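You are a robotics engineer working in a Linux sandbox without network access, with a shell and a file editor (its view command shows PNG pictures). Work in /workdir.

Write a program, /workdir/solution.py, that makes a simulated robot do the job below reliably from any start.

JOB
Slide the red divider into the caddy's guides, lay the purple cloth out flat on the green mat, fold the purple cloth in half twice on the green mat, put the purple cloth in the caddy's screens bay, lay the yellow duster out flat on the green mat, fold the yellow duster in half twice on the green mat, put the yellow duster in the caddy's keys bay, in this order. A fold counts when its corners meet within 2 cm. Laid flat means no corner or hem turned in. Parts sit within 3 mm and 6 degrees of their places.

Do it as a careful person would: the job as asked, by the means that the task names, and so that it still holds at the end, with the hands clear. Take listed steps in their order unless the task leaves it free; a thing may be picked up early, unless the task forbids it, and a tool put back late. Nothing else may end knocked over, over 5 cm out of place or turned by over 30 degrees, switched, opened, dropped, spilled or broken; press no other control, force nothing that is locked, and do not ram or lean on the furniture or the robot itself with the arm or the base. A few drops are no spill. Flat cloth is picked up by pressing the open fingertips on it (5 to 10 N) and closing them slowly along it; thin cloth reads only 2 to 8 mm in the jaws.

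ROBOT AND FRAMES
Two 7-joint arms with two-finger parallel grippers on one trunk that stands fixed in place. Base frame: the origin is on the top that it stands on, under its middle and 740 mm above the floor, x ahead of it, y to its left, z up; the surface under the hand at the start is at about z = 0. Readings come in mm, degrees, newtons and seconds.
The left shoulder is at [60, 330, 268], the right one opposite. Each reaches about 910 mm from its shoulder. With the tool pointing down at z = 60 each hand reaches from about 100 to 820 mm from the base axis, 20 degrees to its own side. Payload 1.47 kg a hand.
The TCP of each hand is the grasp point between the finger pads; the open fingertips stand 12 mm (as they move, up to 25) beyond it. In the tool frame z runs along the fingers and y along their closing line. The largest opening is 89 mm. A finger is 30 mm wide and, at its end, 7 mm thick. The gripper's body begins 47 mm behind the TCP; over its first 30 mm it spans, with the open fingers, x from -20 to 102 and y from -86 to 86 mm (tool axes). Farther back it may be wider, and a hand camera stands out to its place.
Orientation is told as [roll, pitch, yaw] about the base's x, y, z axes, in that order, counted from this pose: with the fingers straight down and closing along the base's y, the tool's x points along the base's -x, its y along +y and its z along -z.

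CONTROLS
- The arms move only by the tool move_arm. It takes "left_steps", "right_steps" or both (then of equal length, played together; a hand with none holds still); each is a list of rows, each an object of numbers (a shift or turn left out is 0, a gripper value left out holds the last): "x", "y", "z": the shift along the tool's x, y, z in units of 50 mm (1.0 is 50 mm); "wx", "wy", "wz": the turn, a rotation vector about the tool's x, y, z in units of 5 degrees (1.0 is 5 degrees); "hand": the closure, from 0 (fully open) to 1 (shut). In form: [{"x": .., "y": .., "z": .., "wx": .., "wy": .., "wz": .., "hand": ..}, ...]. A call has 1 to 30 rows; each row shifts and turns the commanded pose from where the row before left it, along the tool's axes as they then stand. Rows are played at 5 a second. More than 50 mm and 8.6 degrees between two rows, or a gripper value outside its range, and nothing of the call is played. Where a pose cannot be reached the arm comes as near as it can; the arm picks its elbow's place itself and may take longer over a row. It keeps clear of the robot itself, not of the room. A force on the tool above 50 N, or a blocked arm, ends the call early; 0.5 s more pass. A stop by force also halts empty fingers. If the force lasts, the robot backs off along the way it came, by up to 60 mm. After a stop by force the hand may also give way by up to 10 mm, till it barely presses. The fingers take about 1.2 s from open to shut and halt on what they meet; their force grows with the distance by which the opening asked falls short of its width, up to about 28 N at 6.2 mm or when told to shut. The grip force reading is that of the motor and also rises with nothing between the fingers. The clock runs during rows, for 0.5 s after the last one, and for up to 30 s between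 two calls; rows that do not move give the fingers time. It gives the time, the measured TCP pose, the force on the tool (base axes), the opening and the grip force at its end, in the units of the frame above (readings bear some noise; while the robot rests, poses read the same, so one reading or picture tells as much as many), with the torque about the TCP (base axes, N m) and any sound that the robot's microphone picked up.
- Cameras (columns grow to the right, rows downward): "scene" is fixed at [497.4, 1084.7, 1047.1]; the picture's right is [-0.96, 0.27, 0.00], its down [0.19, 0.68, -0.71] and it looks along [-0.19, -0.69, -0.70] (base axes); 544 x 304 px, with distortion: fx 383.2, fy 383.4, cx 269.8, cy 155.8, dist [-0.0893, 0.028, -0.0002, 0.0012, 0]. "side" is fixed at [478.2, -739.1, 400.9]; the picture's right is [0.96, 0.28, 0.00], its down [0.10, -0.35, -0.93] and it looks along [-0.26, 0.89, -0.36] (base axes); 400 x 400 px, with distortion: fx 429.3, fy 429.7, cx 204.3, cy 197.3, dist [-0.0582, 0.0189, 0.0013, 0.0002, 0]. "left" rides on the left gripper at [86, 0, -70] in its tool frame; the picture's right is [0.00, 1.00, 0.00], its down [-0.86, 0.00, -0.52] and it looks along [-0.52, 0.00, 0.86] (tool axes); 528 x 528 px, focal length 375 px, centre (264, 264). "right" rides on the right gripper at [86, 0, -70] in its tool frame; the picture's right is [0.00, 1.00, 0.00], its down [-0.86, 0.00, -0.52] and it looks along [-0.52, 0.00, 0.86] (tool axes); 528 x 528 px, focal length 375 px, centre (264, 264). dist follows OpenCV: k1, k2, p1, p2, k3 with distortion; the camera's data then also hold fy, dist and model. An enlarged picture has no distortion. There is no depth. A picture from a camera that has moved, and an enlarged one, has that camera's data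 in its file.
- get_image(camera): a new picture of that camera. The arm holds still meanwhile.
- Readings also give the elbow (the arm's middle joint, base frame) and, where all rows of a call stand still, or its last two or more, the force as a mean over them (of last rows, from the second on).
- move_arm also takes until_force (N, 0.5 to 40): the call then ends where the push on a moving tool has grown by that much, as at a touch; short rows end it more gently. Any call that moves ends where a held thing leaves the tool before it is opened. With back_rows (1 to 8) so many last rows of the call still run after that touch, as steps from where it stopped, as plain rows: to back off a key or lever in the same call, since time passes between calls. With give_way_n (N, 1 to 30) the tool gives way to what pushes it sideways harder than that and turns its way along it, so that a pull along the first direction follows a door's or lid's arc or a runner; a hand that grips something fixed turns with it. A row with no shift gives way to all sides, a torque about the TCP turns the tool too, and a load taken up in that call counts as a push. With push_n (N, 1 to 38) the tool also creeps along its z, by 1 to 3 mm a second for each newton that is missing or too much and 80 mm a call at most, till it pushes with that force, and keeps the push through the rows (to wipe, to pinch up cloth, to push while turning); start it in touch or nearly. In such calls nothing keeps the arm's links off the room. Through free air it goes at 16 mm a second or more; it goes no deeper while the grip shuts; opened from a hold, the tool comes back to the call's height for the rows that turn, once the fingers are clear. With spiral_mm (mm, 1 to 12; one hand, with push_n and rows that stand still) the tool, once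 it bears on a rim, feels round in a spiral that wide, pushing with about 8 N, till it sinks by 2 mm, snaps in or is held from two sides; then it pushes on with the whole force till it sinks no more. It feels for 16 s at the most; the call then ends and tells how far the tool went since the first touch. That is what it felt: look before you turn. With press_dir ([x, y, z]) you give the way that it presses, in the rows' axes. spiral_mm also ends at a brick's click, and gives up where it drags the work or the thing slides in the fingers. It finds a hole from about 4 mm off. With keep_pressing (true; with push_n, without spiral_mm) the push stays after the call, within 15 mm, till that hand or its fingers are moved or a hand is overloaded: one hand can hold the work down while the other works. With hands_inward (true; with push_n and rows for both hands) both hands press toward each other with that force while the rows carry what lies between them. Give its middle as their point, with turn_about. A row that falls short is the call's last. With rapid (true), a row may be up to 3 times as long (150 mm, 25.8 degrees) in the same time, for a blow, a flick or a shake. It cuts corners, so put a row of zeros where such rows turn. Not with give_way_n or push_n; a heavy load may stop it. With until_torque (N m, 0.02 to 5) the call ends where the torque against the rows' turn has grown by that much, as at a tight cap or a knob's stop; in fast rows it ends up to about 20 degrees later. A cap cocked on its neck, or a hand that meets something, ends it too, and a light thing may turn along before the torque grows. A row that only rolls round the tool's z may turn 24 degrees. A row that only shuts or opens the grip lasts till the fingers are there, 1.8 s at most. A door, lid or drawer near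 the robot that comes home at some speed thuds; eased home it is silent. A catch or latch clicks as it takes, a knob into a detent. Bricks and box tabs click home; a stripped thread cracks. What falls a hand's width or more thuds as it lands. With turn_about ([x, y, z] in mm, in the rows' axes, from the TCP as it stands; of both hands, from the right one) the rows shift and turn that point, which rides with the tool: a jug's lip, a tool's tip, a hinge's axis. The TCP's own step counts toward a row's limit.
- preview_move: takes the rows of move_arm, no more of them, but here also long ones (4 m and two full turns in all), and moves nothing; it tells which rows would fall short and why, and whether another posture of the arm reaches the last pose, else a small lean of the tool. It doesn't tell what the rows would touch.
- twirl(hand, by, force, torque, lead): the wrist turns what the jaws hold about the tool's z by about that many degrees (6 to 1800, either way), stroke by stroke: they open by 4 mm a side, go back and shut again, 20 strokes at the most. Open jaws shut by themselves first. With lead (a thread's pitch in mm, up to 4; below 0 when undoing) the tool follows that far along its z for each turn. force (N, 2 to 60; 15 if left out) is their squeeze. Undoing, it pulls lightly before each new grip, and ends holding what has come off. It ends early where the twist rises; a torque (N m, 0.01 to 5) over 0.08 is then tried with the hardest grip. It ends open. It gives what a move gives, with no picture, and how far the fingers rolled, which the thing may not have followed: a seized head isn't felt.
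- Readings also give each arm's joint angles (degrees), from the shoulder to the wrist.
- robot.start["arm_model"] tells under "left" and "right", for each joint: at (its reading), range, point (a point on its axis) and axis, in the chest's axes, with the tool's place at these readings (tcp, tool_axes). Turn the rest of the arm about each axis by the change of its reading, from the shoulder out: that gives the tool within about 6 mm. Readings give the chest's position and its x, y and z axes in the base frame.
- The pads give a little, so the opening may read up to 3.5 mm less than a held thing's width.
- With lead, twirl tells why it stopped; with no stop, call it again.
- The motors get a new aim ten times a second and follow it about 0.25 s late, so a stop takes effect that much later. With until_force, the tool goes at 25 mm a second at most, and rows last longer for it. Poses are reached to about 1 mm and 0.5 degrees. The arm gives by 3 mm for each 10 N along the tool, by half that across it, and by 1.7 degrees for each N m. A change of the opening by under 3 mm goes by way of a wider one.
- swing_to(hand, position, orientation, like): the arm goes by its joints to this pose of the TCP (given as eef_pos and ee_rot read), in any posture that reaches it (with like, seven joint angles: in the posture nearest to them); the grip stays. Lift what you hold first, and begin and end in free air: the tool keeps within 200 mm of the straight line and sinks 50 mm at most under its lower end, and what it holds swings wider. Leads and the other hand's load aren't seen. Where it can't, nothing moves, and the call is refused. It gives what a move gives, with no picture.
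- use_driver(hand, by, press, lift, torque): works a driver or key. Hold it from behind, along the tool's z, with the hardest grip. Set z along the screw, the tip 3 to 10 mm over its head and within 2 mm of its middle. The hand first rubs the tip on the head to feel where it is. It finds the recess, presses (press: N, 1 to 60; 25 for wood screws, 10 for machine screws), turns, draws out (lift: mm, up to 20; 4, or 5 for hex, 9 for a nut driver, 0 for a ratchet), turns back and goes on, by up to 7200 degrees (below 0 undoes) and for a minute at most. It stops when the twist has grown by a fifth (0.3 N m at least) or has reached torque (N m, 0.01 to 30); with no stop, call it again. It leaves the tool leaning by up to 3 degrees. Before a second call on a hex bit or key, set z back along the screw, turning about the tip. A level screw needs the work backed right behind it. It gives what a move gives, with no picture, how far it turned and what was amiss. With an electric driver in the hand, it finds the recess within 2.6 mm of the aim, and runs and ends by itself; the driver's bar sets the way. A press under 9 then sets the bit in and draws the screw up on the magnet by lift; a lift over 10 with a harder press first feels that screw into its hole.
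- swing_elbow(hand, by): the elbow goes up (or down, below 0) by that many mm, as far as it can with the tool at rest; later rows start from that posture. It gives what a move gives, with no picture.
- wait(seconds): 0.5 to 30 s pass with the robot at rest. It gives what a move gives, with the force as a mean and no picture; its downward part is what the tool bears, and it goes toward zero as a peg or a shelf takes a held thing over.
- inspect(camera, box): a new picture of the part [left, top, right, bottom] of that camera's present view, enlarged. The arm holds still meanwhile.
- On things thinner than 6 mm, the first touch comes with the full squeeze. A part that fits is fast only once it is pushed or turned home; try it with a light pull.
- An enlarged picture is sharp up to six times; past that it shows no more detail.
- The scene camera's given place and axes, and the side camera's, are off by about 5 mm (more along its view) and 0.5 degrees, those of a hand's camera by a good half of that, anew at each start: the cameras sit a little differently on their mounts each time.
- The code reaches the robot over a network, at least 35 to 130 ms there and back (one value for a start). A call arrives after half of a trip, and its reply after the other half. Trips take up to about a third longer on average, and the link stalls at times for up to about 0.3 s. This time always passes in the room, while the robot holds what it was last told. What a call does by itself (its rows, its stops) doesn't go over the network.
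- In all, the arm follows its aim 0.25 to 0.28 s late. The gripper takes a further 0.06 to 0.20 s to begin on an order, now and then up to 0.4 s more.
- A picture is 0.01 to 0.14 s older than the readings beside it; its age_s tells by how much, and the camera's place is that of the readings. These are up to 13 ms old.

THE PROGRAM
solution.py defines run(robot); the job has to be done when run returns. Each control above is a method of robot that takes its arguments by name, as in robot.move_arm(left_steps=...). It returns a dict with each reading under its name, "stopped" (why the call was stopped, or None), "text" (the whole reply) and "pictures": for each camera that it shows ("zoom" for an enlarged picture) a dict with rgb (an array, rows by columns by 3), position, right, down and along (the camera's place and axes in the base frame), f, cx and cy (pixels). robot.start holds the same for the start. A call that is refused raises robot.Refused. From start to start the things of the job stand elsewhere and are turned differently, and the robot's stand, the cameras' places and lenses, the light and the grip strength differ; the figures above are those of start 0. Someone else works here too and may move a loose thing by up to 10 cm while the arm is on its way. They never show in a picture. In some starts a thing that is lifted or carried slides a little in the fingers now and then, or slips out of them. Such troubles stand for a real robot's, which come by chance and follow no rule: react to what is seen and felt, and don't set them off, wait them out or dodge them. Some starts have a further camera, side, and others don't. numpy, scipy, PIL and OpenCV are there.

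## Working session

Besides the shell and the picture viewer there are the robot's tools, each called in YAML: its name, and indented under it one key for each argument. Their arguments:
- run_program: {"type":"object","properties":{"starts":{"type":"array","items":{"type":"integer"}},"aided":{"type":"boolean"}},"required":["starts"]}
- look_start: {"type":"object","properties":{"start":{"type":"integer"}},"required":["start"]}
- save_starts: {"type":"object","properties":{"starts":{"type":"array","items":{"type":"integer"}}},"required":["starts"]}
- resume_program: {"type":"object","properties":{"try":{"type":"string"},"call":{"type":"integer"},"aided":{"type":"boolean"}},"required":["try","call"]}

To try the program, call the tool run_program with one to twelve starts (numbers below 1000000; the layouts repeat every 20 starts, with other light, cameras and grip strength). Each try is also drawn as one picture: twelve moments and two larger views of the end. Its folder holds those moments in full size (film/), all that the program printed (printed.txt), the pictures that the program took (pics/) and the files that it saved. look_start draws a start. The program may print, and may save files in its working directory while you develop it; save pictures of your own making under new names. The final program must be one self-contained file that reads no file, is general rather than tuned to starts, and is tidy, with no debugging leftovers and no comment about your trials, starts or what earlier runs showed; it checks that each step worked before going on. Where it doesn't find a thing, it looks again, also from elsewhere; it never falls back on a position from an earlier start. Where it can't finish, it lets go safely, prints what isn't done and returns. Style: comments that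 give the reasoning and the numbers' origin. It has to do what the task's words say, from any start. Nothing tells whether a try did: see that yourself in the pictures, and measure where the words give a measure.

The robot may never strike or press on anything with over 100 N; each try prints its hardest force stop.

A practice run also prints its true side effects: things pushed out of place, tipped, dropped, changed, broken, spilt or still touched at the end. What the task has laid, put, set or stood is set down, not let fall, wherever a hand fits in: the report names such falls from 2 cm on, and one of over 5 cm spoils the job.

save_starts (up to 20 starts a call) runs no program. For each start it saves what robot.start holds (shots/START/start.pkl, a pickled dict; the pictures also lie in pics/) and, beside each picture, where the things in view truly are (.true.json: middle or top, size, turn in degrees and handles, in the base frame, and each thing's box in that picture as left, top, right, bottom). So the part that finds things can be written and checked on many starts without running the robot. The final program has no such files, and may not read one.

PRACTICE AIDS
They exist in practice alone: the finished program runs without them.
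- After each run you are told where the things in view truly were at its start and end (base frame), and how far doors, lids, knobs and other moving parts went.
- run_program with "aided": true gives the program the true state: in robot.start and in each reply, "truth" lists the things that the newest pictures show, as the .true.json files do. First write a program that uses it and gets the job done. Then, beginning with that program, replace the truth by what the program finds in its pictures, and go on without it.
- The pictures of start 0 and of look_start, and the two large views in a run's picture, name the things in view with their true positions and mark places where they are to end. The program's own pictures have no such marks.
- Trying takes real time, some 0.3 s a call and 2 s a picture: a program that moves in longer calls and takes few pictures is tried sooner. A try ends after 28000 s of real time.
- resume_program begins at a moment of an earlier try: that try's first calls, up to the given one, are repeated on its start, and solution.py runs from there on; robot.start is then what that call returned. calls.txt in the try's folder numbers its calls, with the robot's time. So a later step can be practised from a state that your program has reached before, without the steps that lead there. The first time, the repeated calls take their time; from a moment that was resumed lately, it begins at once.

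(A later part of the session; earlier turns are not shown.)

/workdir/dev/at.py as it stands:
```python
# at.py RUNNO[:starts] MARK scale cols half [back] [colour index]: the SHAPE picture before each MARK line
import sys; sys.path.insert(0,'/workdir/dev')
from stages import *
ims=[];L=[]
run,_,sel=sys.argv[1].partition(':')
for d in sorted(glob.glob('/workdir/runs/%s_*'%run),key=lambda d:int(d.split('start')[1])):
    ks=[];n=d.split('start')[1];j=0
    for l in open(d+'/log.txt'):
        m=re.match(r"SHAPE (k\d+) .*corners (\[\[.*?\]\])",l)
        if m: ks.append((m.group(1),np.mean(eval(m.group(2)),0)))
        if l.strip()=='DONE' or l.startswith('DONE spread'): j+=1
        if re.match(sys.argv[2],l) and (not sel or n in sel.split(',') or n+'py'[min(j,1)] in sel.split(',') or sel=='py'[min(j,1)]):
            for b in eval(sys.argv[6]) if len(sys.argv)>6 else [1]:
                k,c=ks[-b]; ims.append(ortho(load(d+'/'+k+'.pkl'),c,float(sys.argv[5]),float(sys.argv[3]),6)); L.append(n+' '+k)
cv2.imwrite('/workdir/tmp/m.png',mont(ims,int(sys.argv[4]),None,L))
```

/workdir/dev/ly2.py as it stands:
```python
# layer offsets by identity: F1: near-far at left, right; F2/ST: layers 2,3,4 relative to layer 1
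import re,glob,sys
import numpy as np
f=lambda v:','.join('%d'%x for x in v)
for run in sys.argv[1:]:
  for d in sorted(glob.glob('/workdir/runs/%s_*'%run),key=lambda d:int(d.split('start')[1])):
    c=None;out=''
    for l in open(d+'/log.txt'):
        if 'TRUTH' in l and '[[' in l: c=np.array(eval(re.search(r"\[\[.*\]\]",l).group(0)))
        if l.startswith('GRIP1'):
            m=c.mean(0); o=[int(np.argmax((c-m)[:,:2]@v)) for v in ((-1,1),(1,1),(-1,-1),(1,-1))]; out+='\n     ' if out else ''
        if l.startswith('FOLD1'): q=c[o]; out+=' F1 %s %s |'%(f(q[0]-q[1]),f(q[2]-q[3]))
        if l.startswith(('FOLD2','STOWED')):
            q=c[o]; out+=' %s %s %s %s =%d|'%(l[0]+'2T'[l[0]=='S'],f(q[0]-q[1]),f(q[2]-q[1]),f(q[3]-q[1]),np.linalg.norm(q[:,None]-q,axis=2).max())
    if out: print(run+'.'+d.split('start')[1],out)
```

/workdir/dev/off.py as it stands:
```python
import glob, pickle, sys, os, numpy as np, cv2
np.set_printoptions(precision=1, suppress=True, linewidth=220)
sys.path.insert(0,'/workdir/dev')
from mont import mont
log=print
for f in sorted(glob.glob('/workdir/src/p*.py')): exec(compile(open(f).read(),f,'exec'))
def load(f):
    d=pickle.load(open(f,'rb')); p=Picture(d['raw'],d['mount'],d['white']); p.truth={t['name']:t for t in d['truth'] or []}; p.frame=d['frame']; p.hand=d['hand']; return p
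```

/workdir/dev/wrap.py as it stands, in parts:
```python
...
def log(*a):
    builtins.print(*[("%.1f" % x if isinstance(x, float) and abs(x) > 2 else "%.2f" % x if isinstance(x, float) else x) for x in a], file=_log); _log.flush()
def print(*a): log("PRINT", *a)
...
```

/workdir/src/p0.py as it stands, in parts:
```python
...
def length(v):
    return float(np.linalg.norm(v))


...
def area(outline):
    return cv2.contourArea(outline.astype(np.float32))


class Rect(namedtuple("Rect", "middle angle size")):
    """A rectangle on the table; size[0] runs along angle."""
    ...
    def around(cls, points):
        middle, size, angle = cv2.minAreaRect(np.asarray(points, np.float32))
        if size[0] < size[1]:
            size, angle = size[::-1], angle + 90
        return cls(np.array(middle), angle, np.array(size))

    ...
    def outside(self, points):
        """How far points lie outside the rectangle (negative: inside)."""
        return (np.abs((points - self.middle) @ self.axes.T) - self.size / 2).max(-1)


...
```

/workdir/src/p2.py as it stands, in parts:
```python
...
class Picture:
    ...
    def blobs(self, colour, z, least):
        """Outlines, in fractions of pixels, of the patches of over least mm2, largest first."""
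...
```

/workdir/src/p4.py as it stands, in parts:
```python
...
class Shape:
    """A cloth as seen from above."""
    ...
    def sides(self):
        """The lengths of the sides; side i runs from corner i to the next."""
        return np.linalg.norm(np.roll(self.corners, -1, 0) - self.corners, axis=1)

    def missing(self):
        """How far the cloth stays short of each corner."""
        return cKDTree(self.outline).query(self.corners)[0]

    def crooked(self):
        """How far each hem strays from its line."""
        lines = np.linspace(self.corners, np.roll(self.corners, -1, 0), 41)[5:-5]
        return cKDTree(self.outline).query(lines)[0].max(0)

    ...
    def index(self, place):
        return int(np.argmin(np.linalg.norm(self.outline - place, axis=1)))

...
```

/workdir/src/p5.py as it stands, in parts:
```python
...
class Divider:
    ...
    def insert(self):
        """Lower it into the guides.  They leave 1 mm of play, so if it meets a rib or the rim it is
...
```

View /workdir/tmp/m.png

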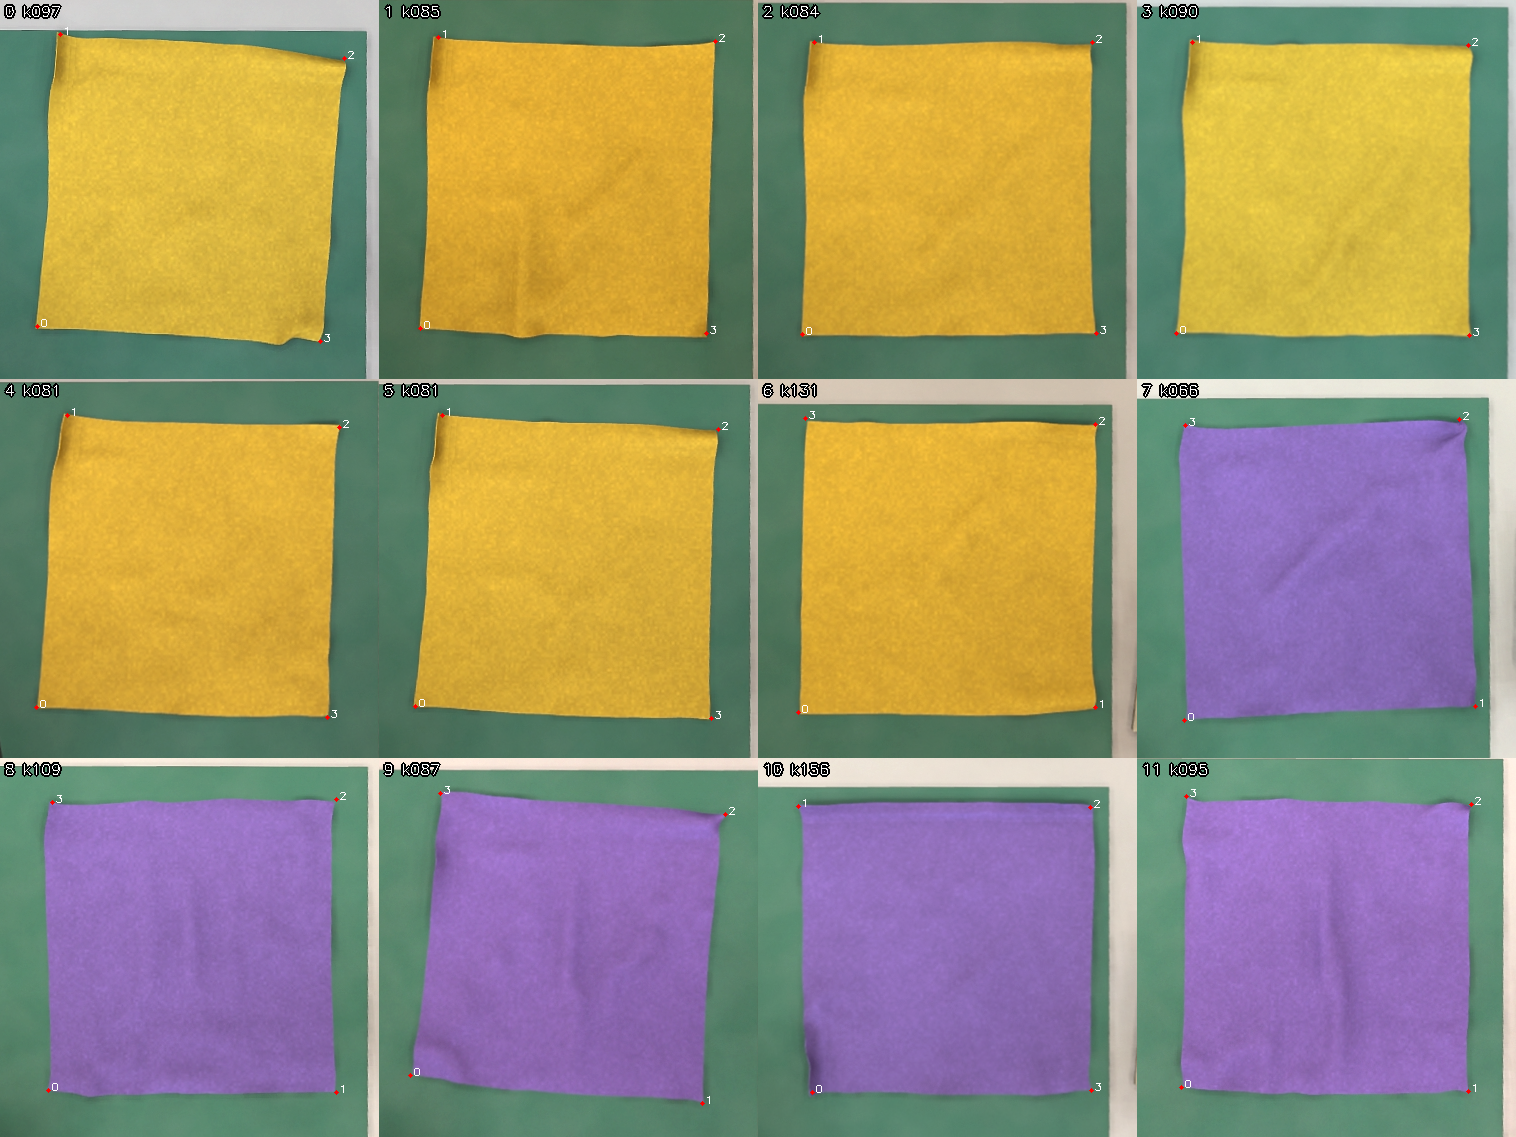

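```bash
cd /workdir && cat > dev/g2.py <<'EOF'
import re,glob,sys,collections
import numpy as np
R=collections.defaultdict(list)
for d in sorted(glob.glob('/workdir/runs/0[4-9]*_*')):
    run=d.split('/')[-1][:3]
    if int(run)<int(sys.argv[1]): continue
    try: L=open(d+'/log.txt').read().split('\n')
    except: continue
    st=0;t=[]
    for l in L:
        if 'TRUTH' in l and '[[' in l: c=np.array(eval(re.search(r"\[\[.*\]\]",l).group(0)))
        if l.startswith('FOLD1'):
            st=1;t=[]; dd=lambda i,j:np.linalg.norm((c[i]-c[j])[:2]); f1=min(max(dd(0,1),dd(2,3)),max(dd(0,3),dd(1,2)))
        if st and l.startswith('TAKE') and l.split()[1][0]!='{': t.append((float(l.split()[1]),list(eval(l[l.index('{'):]).values())[0]))
        if st and l.startswith(('FOLD2','AGAIN')):
            if t: R[t[0][0]].append('%s[%d>%d]'%('/'.join('%.1f'%x[1] for x in t),f1,np.linalg.norm(c[:,None]-c,axis=2).max()))
            st=0
for b in sorted(R): print(b,len(R[b]),' '.join(R[b]))
EOF
python3 dev/g2.py 40
```

```text
25.0 5 1.8[38>56] 2.7[4>25] 10.0[2>160] 3.2[8>68] 2.0[3>26]
28.0 4 2.3[13>36] 4.3[2>23] 7.2[29>38] 5.0[1>15]
30.0 5 3.9[1>21] 8.7[11>165] 4.2[1>15] 3.9[7>16] 10.1[4>164]
34.0 14 2.3[8>26] 3.0[17>25] 3.7[4>10] 9.6[18>162] 4.1[3>9] 2.1[16>31] 9.9[10>123] 3.7[2>13] 2.3[26>21] 3.9[23>26] 2.3[21>37] 2.6[22>36] 3.9[4>14] 3.5[5>16]
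35.0 59 2.6[1>10] 9.6/8.1/8.7[23>100] 4.9[7>15] 3.5[11>28] 4.3[15>24] 8.6/2.5[9>30] 4.5[2>11] 2.4[34>47] 3.0[11>29] 2.2[12>18] 3.4[17>35] 3.3[10>25] 3.0[4>14] 3.8[4>5] 3.9[5>10] 4.0[13>29] 3.9[4>14] 3.5[10>13] 2.4[19>25] 3.8[17>28] 3.1[5>21] 4.3[12>24] 3.3[9>15] 4.8[4>11] 2.9[31>66] 2.2[34>36] 2.5[34>49] 2.8[36>55] 3.5[1>13] 2.5[38>38] 3.8[7>17] 4.7[6>15] 2.4[35>30] 2.6[10>7] 9.8/2.6[14>20] 3.6[3>9] 3.6[7>21] 2.3[5>49] 9.8/2.3[5>25] 3.0[2>10] 3.1[1>11] 2.9[2>17] 8.6/6.9/2.0[5>21] 3.2[8>17] 3.4[3>18] 3.5[4>9] 3.1[4>15] 4.0[2>14] 4.4[5>8] 3.1[6>14] 3.5[16>18] 4.9[3>13] 4.5[6>16] 4.8[7>12] 8.4/8.8/0.0[7>255] 5.8[5>16] 4.9[4>14] 2.7[3>7] 4.6[8>14]
42.0 10 8.2[7>84] 2.2[24>38] 4.9[31>33] 3.6[7>25] 3.6[18>29] 2.6[20>28] 10.5[3>23] 8.8[15>158] 2.6[5>43] 2.8[8>28]
```

```bash
cd /workdir && python3 dev/ly2.py 060 061 062 063 064 065 066 067 | grep -E 'F2[^|]*=([2-9][0-9]|1[0-9][0-9]|1[89])\|' | cut -c1-200; grep -l 'TAKE 43' runs/06[0-8]_*/log.txt
```

```text
runs/063_start8/log.txt
runs/064_start10/log.txt
runs/064_start4/log.txt
runs/068_start4/log.txtTraceback (most recent call last):
  File "/workdir/dev/ly2.py", line 12, in <module>
    if l.startswith('FOLD1'): q=c[o]; out+=' F1 %s %s |'%(f(q[0]-q[1]),f(q[2]-q[3]))
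                                  ^
NameError: name 'o' is not defined
```

```bash
cd /workdir && python3 dev/ly2.py 063 064 | cut -c1-200; python3 dev/at.py 064:3,4,10,2 "FOLD2" 1.6 4 110 "[2,1]"
```

```text
063.0  F1 27,22,6 -1,15,3 | F2 19,6,2 25,43,2 7,30,0 =49| ST 20,6,1 26,32,12 -6,16,4 =42|
063.1  F1 24,27,20 -2,17,0 | F2 28,48,2 12,34,0 2,31,12 =55| ST 149,61,11 117,67,23 -40,-25,1 =207|
063.2  F1 28,27,6 3,16,11 | F2 23,18,3 9,18,5 3,-14,10 =38| ST 24,5,3 19,4,3 5,-10,13 =26|
063.3  F1 -1,7,13 4,5,12 | F2 -7,11,8 -8,10,8 -8,5,15 =17| ST -6,4,3 -4,6,4 -7,-5,13 =15|
063.5  F1 3,6,14 2,3,1 | F2 2,7,5 5,11,10 0,5,11 =15| ST 0,4,7 3,4,12 -8,-16,15 =23|
063.6  F1 29,20,2 -7,15,0 | F2 19,24,0 10,24,0 6,20,2 =30| ST 0,6,0 -3,8,2 -7,2,7 =10|
063.7  F1 -1,2,0 -8,6,17 | F2 0,5,0 -5,4,0 -6,1,1 =7| ST -4,3,1 -2,3,2 -12,-11,3 =17|
063.8  F1 11,9,0 1,7,5 | F2 12,16,0 1,13,0 -3,11,5 =20| ST -3,2,0 -7,0,0 -14,-4,8 =16|
063.9  F1 -2,0,0 -1,3,1 | F2 -1,1,1 3,8,3 0,2,5 =9| ST -4,4,1 -7,0,5 -11,-12,4 =17|
063.11  F1 -1,-1,0 1,1,1 | F2 -1,1,1 3,12,4 -2,5,9 =13| ST -3,2,1 2,3,7 -10,-11,7 =18|
064.0  F1 25,26,8 -2,13,4 | F1 2,-7,13 0,0,5 | F2 -2,-2,3 6,18,6 4,12,6 =21| ST 1,6,5 -6,2,14 -16,-20,7 =31| ST 0,3,1 -5,-3,21 -17,-18,8 =27| ST 0,1,2 -4,-1,32 -16,-6,13 =32|
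064.1  F1 -26,-7,16 -2,-8,6 | F1 -3,-4,12 0,0,6 | F2 -6,-2,1 8,33,9 -23,-5,3 =49| ST -10,-7,2 4,21,10 -24,-12,3 =43| ST -10,-8,6 4,5,11 -24,-12,11 =32| ST -8,-6,10 14,0,27 -21,-14,19 =38|
064.2  F1 -2,-13,9 26,-15,3 | F1 1,-1,9 0,-1,3 | F2 1,5,3 2,10,5 -2,3,10 =11| ST 1,4,3 4,6,7 -15,-20,10 =32| ST 0,0,6 3,0,15 -17,-18,10 =27| ST -2,0,5 6,0,36 -16,-8,20 =36|
064.3  F1 4,33,5 -44,31,5 | F1 -2,0,14 -2,2,7 | F2 -2,2,5 7,10,12 1,3,13 =17| ST -3,1,8 1,-6,16 -11,-16,12 =22| ST -3,1,8 0,-6,17 -11,-16,12 =22| ST -4,2,4 2,-5,24 -11,-10,15 =24|
064.4  F1 27,23,3 5,16,12 | F1 2,-4,11 4,3,13 | F2 -2,1,0 7,16,0 -7,3,10 =21| ST 1,7,1 18,12,2 5,-2,14 =22| ST 2,8,0 19,13,2 6,-2,14 =23| ST 1,7,1 18,12,2 5,-2,14 =22|
064.5  F1 -26,-5,6 3,-12,3 | F1 -7,-5,7 2,-3,3 | F2 -7,-1,0 -9,13,7 -14,1,4 =17| ST -7,-7,3 2,9,12 -4,-5,11 =20| ST -7,-6,3 3,9,12 -4,-4,11 =20|
064.6  F1 0,-19,1 42,-18,-7 | F1 1,-11,1 27,-12,-7 | F1 2,-1,1 3,0,-6 | F2 3,5,0 14,11,4 6,11,7 =18| ST -1,1,1 24,7,8 8,4,6 =26|
064.7  F1 -1,17,0 -28,15,-2 | F1 -1,0,0 -3,3,3 | F2 -1,4,0 0,8,3 0,5,8 =9| ST 0,8,0 3,10,5 -14,-17,7 =31| ST -1,1,1 5,1,23 -14,-15,8 =29| ST 3,0,5 13,0,32 -6,-9,13 =34|
064.8  F1 29,14,0 -6,15,0 | F1 2,0,1 3,3,0 | F2 2,4,0 8,12,5 4,4,8 =15| ST 3,6,0 7,9,7 -10,-10,4 =25| ST 1,2,0 7,2,21 -10,-10,7 =25| ST 0,0,3 11,0,34 -9,-4,16 =35|
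064.9  F1 -27,-8,0 5,-9,-1 | F1 -2,1,0 0,1,1 | F2 -5,3,1 8,9,4 3,0,9 =14| ST -2,12,0 5,14,3 -8,-7,9 =25| ST -2,9,1 9,9,23 -6,-4,12 =26| ST -3,3,0 8,3,31 -6,-4,16 =32|
064.10  F1 0,-10,0 20,-11,-9 | F1 1,-2,1 5,-1,-6 | F2 2,2,0 17,14,12 7,13,8 =25| ST 2,15,0 13,14,16 0,6,6 =24| ST 3,15,0 14,14,16 -1,6,7 =25| ST 3,15,0 14,13,16 -1,6,7 =24|
064.11  F1 1,16,0 -30,16,-6 | F1 -1,1,0 -1,2,1 | F2 -1,4,0 -3,8,5 -1,6,8 =10| ST 2,7,0 -1,4,5 -2,1,9 =11|
```

View /workdir/tmp/m.png

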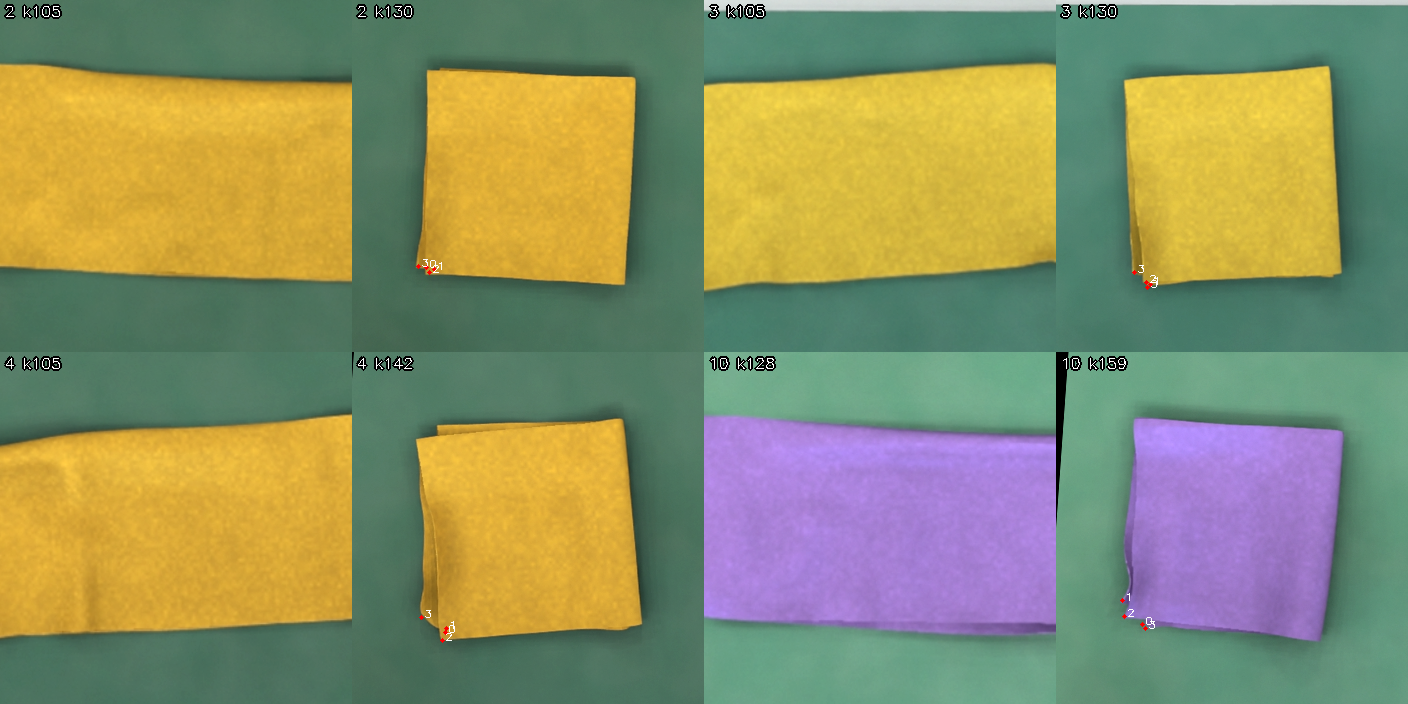

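```bash
cd /workdir && cat dev/stages.py | head -40; cat > dev/f2v.py <<'EOF'
import sys; sys.path.insert(0,'/workdir/dev')
from stages import *
import pickle
rows=[]
for d in sorted(glob.glob('/workdir/runs/0[4-9]*_*')):
    run=d.split('/')[-1][:3]
    if int(run)<int(sys.argv[1]): continue
    try: L=open(d+'/log.txt').read().split('\n')
    except: continue
    c=None;k=None
    for l in L:
        if 'TRUTH' in l and '[[' in l: c=np.array(eval(re.search(r"\[\[.*\]\]",l).group(0)))
        m=re.match(r"SHAPE (k\d+) cover.*corners (\[\[.*?\]\])",l)
        if m: k=m.group(1); mid=np.mean(eval(m.group(2)),0)
        if l.startswith(('FOLD2','STOWED')) and c is not None and k:
            try: p=load(d+'/'+k+'.pkl')
            except Exception as e: continue
            shs=[Shape(p,b[0],9) for col in ('yellow','purple') for b in [p.blobs(col,9,4000)] if b]
            if not shs: continue
            sh=min(shs,key=lambda s:length(s.middle-mid))
            rows.append(dict(id=run+'.'+d.split('start')[1]+' '+k,file=d+'/'+k+'.pkl',kind=l[0],c=c,outline=sh.outline,corners=sh.corners,sides=sh.sides(),missing=sh.missing(),crooked=sh.crooked(),cover=sh.cover))
pickle.dump(rows,open('/workdir/tmp/f2v.pkl','wb')); print(len(rows))
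EOF
python3 dev/f2v.py 48
```

```text
exec(open('/workdir/dev/off.py').read())
import re
def ortho(p, c=(345,185), half=200, s=0.5, z=3):
    n=int(2*half*s); u=(np.arange(n)+.5)/s-half
    Y,X=np.meshgrid(c[1]-u,c[0]-u)
    uv=p.pixels(np.dstack([X,Y,np.full_like(X,z)])).astype(np.float32)-.5
    im=cv2.remap(np.ascontiguousarray(p.raw["rgb"][:,:,::-1]),uv[...,0],uv[...,1],cv2.INTER_LINEAR)
    im=cv2.convertScaleAbs(im,alpha=min(1.8,235/np.percentile(im,99)))
    for t in p.truth.values():
        for i,k in enumerate(t.get("own_corners",[])):
            u,v=int((c[1]-k[1]+half)*s),int((c[0]-k[0]+half)*s)
            cv2.circle(im,(u,v),2,(0,0,255),-1); cv2.putText(im,"%d"%i,(u+3,v),0,0.35,(255,255,255),1)
    return im
if __name__=="__main__":
    s=float(sys.argv[1]); cols=int(sys.argv[2]); ims=[];L=[]
    for d in sys.argv[3:]:
        d,_,sl=d.partition(':')
        txt=open(d+'/log.txt').read()
        ks=re.findall(r"SHAPE (k\d+)",txt) or re.findall(r"TRUTH (k\d+).*\nSHAPE",txt)
        if sl: ks=eval("ks[%s]"%sl)
        for k in ks:
            p=load(d+'/'+k+'.pkl'); c=p.place[:2] if abs(p.place[1]-185)>150 else (345,185)
            ims.append(ortho(p,c,s=s)); L.append(d.split('start')[1]+' '+k)
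        while len(ims)%cols and not os.environ.get('PACK'): ims.append(ims[0]*0); L.append('')
    cv2.imwrite('/workdir/tmp/m.png',mont(ims,cols,None,L))
176
```

```bash
cd /workdir && cat > dev/f2w.py <<'EOF'
import sys; sys.path.insert(0,'/workdir/dev')
from stages import *
import pickle
import matplotlib; matplotlib.use('Agg'); import matplotlib.pyplot as plt
rows=pickle.load(open('/workdir/tmp/f2v.pkl','rb'))
F={}
for r in rows:
    c=r['c']; r['s3']=np.linalg.norm(c[:,None]-c,axis=2).max(); r['s2']=np.linalg.norm((c[:,None]-c)[...,:2],axis=2).max()
    R=Rect.around(r['outline'])
    r['f']=dict(rect=R.size.sum()-252,rectmax=R.size.max()-126,cover=r['cover'],miss=r['missing'].max(),crook=r['crooked'].max(),smax=r['sides'].max()-126,smin=r['sides'].min()-126,ptp=np.ptp(r['sides']),fill=area(r['outline'])/R.size.prod())
fig,ax=plt.subplots(3,3,figsize=(15,11))
lim=dict(rect=(0,70),rectmax=(0,45),cover=(.22,.33),miss=(0,25),crook=(0,15),smax=(0,40),smin=(-25,12),ptp=(0,45),fill=(.75,1))
for a,k in zip(ax.flat,lim):
    for kind,col in (('F','b'),('S','r')):
        q=[r for r in rows if r['kind']==kind]
        a.scatter([np.clip(r['f'][k],*lim[k]) for r in q],[min(r['s3'],60) for r in q],c=col,s=[25 if r['id']>='063' else 6 for r in q])
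    a.set_title(k); a.axhline(20); a.grid()
plt.tight_layout(); plt.savefig('/workdir/tmp/m.png',dpi=90)
EOF
python3 dev/f2w.py
```

```text
Traceback (most recent call last):
  File "/workdir/dev/f2w.py", line 4, in <module>
    import matplotlib; matplotlib.use('Agg'); import matplotlib.pyplot as plt
    ^^^^^^^^^^^^^^^^^
ModuleNotFoundError: No module named 'matplotlib'
```

```bash
cd /workdir && python3 - <<'EOF'
s=open('dev/f2w.py').read()
s=s.replace("import matplotlib; matplotlib.use('Agg'); import matplotlib.pyplot as plt\n","")
s=s[:s.index("fig,ax")]+'''lim=dict(rect=(0,70),rectmax=(0,45),cover=(.22,.32),miss=(0,25),crook=(0,15),smax=(0,40),smin=(-25,15),ptp=(0,50),fill=(.75,1))
ims=[]
for k,(a,b) in lim.items():
    im=np.full((300,420,3),255,np.uint8)
    for y in range(0,61,10): cv2.line(im,(0,280-y*4),(420,280-y*4),(0,160,0) if y==20 else (220,220,220))
    for i in range(6): cv2.line(im,(10+i*80,30),(10+i*80,280),(220,220,220)); cv2.putText(im,'%.3g'%(a+(b-a)*i/5),(min(i*80,385),295),0,.4,(0,0,0))
    for r in rows: cv2.circle(im,(int(10+400*np.clip((r['f'][k]-a)/(b-a),0,1)),int(280-4*min(r['s3'],60))),3 if r['id']>='063' else 1,(255,0,0) if r['kind']=='F' else (0,0,255),-1)
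    cv2.putText(im,k,(10,20),0,.6,(0,0,0)); ims.append(im)
cv2.imwrite('/workdir/tmp/m.png',np.vstack([np.hstack(ims[i:i+3]) for i in (0,3,6)]))
'''
open('dev/f2w.py','w').write(s)
EOF
python3 dev/f2w.py
```

```text
(no output)
```

View /workdir/tmp/m.png

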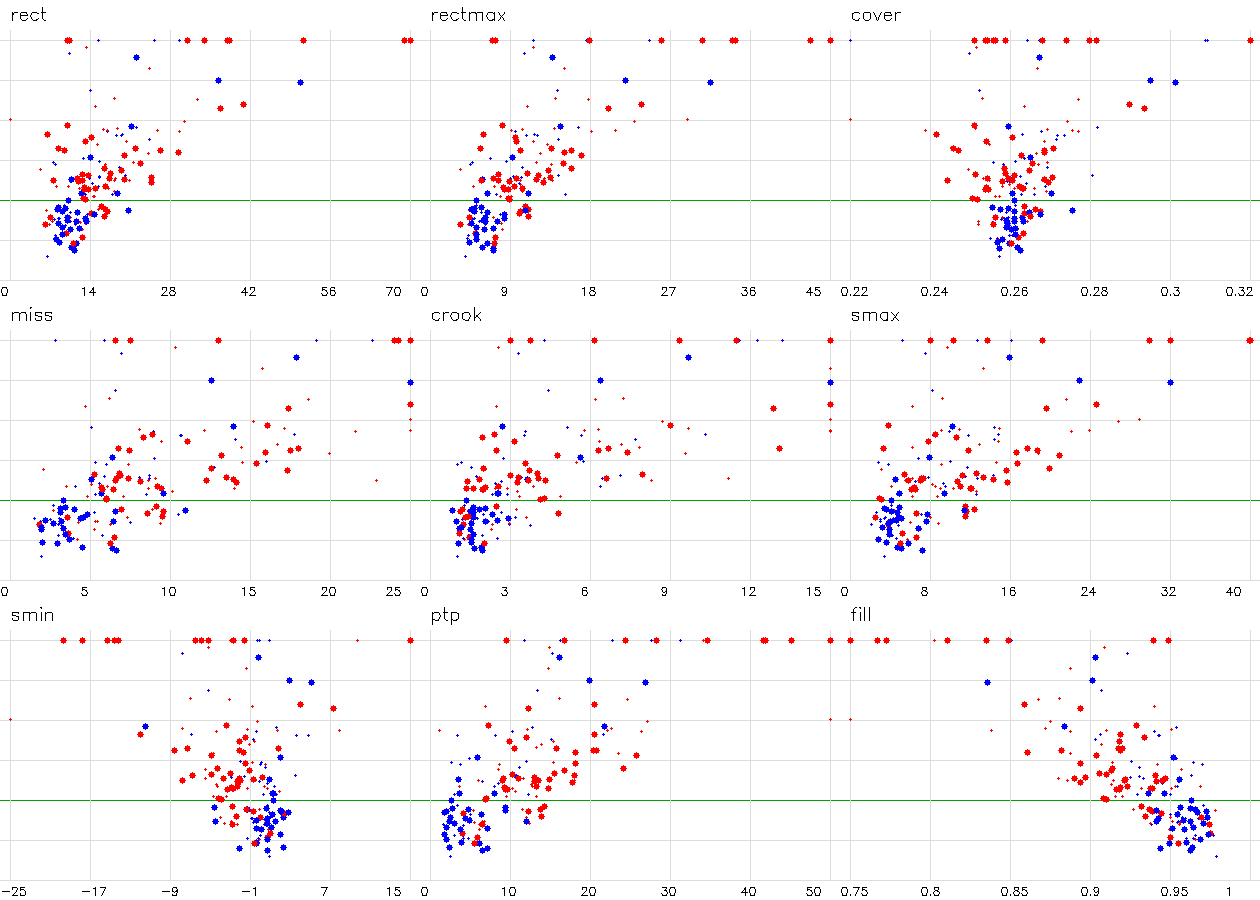

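```bash
cd /workdir && cat > dev/f2x.py <<'EOF'
exec(open('/workdir/dev/f2w.py').read().split("lim=")[0])
def auc(x,y): return np.mean(x[y][:,None]>x[~y][None])
y=np.array([r['s3'] for r in rows]); use=(y<=19)|(y>=23); bad=y>20.5
for r in rows:
    R=Rect.around(r['outline']); f=r['f']
    f['void']=(R.size.prod()-area(r['outline']))/126
    f['depth']=-R.outside(r['outline']).min()
    f['cm']=cKDTree(r['outline']).query(R.corners)[0].max()
    f['nfill']=1-f['fill']
    f['a']=f['void']+f['rectmax']; f['b']=f['void']+f['rect']/2; f['c']=f['void']+f['ptp']/2; f['d']=f['void']+f['miss']; f['e']=f['void']+f['rectmax']/2+f['miss']/2
for k in rows[0]['f']:
    x=np.array([r['f'][k] for r in rows]); t=np.percentile(x[y<=19],[80,90,97])
    print(k,'auc %.3f'%auc(x[use],bad[use]),'thr',np.round(t,3).tolist(),'caught',[round(float(np.mean(x[y>=23]>v)),2) for v in t])
print((y<=19).sum(),(y>=23).sum())
for r in sorted(rows,key=lambda r:r['f']['a']):
    if r['kind']=='F' and r['id']>='056' and (r['f']['a']>14 or r['s3']>20): print(r['id'],'a %.0f void %.0f s3 %d s2 %d'%(r['f']['a'],r['f']['void'],r['s3'],r['s2']),end=' | ')
EOF
python3 dev/f2x.py
```

```text
rect auc 0.844 thr [12.959, 14.932, 16.829] caught [0.78, 0.68, 0.57]
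rectmax auc 0.891 thr [7.855, 10.089, 10.946] caught [0.83, 0.69, 0.59]
cover auc 0.606 thr [0.263, 0.265, 0.268] caught [0.5, 0.47, 0.39]
miss auc 0.887 thr [6.616, 8.956, 9.855] caught [0.8, 0.6, 0.56]
crook auc 0.912 thr [2.497, 2.973, 3.671] caught [0.84, 0.79, 0.66]
smax auc 0.883 thr [7.184, 9.407, 11.569] caught [0.81, 0.66, 0.54]
smin auc 0.331 thr [1.072, 2.086, 2.372] caught [0.21, 0.15, 0.15]
ptp auc 0.901 thr [6.935, 12.058, 13.845] caught [0.9, 0.68, 0.54]
fill auc 0.083 thr [0.969, 0.974, 0.977] caught [0.01, 0.0, 0.0]
void auc 0.919 thr [7.279, 8.624, 9.404] caught [0.84, 0.74, 0.72]
depth auc 0.918 thr [7.116, 7.964, 9.847] caught [0.8, 0.76, 0.65]
cm auc 0.911 thr [8.167, 9.42, 12.565] caught [0.81, 0.75, 0.61]
nfill auc 0.917 thr [0.052, 0.061, 0.066] caught [0.85, 0.74, 0.74]
a auc 0.920 thr [14.867, 18.061, 20.401] caught [0.9, 0.78, 0.66]
b auc 0.914 thr [13.745, 15.722, 17.754] caught [0.89, 0.73, 0.66]
c auc 0.930 thr [10.189, 14.33, 16.133] caught [0.91, 0.76, 0.69]
d auc 0.922 thr [13.813, 17.599, 18.938] caught [0.86, 0.71, 0.65]
e auc 0.927 thr [14.165, 17.524, 19.606] caught [0.91, 0.78, 0.65]
59 101
064.10 k159 a 12 void 6 s3 25 s2 22 | 064.0 k126 a 14 void 7 s3 21 s2 21 | 068.2 k122 a 15 void 6 s3 16 s2 16 | 068.7 k104 a 15 void 8 s3 7 s2 7 | 064.9 k119 a 16 void 8 s3 14 s2 14 | 063.6 k143 a 16 void 7 s3 30 s2 30 | 064.8 k118 a 16 void 8 s3 15 s2 14 | 064.5 k126 a 19 void 9 s3 17 s2 15 | 061.4 k057 a 20 void 8 s3 36 s2 36 | 064.4 k142 a 20 void 9 s3 21 s2 19 | 063.1 k123 a 28 void 14 s3 55 s2 55 | 063.2 k137 a 32 void 17 s3 38 s2 37 | 063.0 k136 a 38 void 16 s3 49 s2 49 | 064.1 k126 a 61 void 30 s3 49 s2 49 | 
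```

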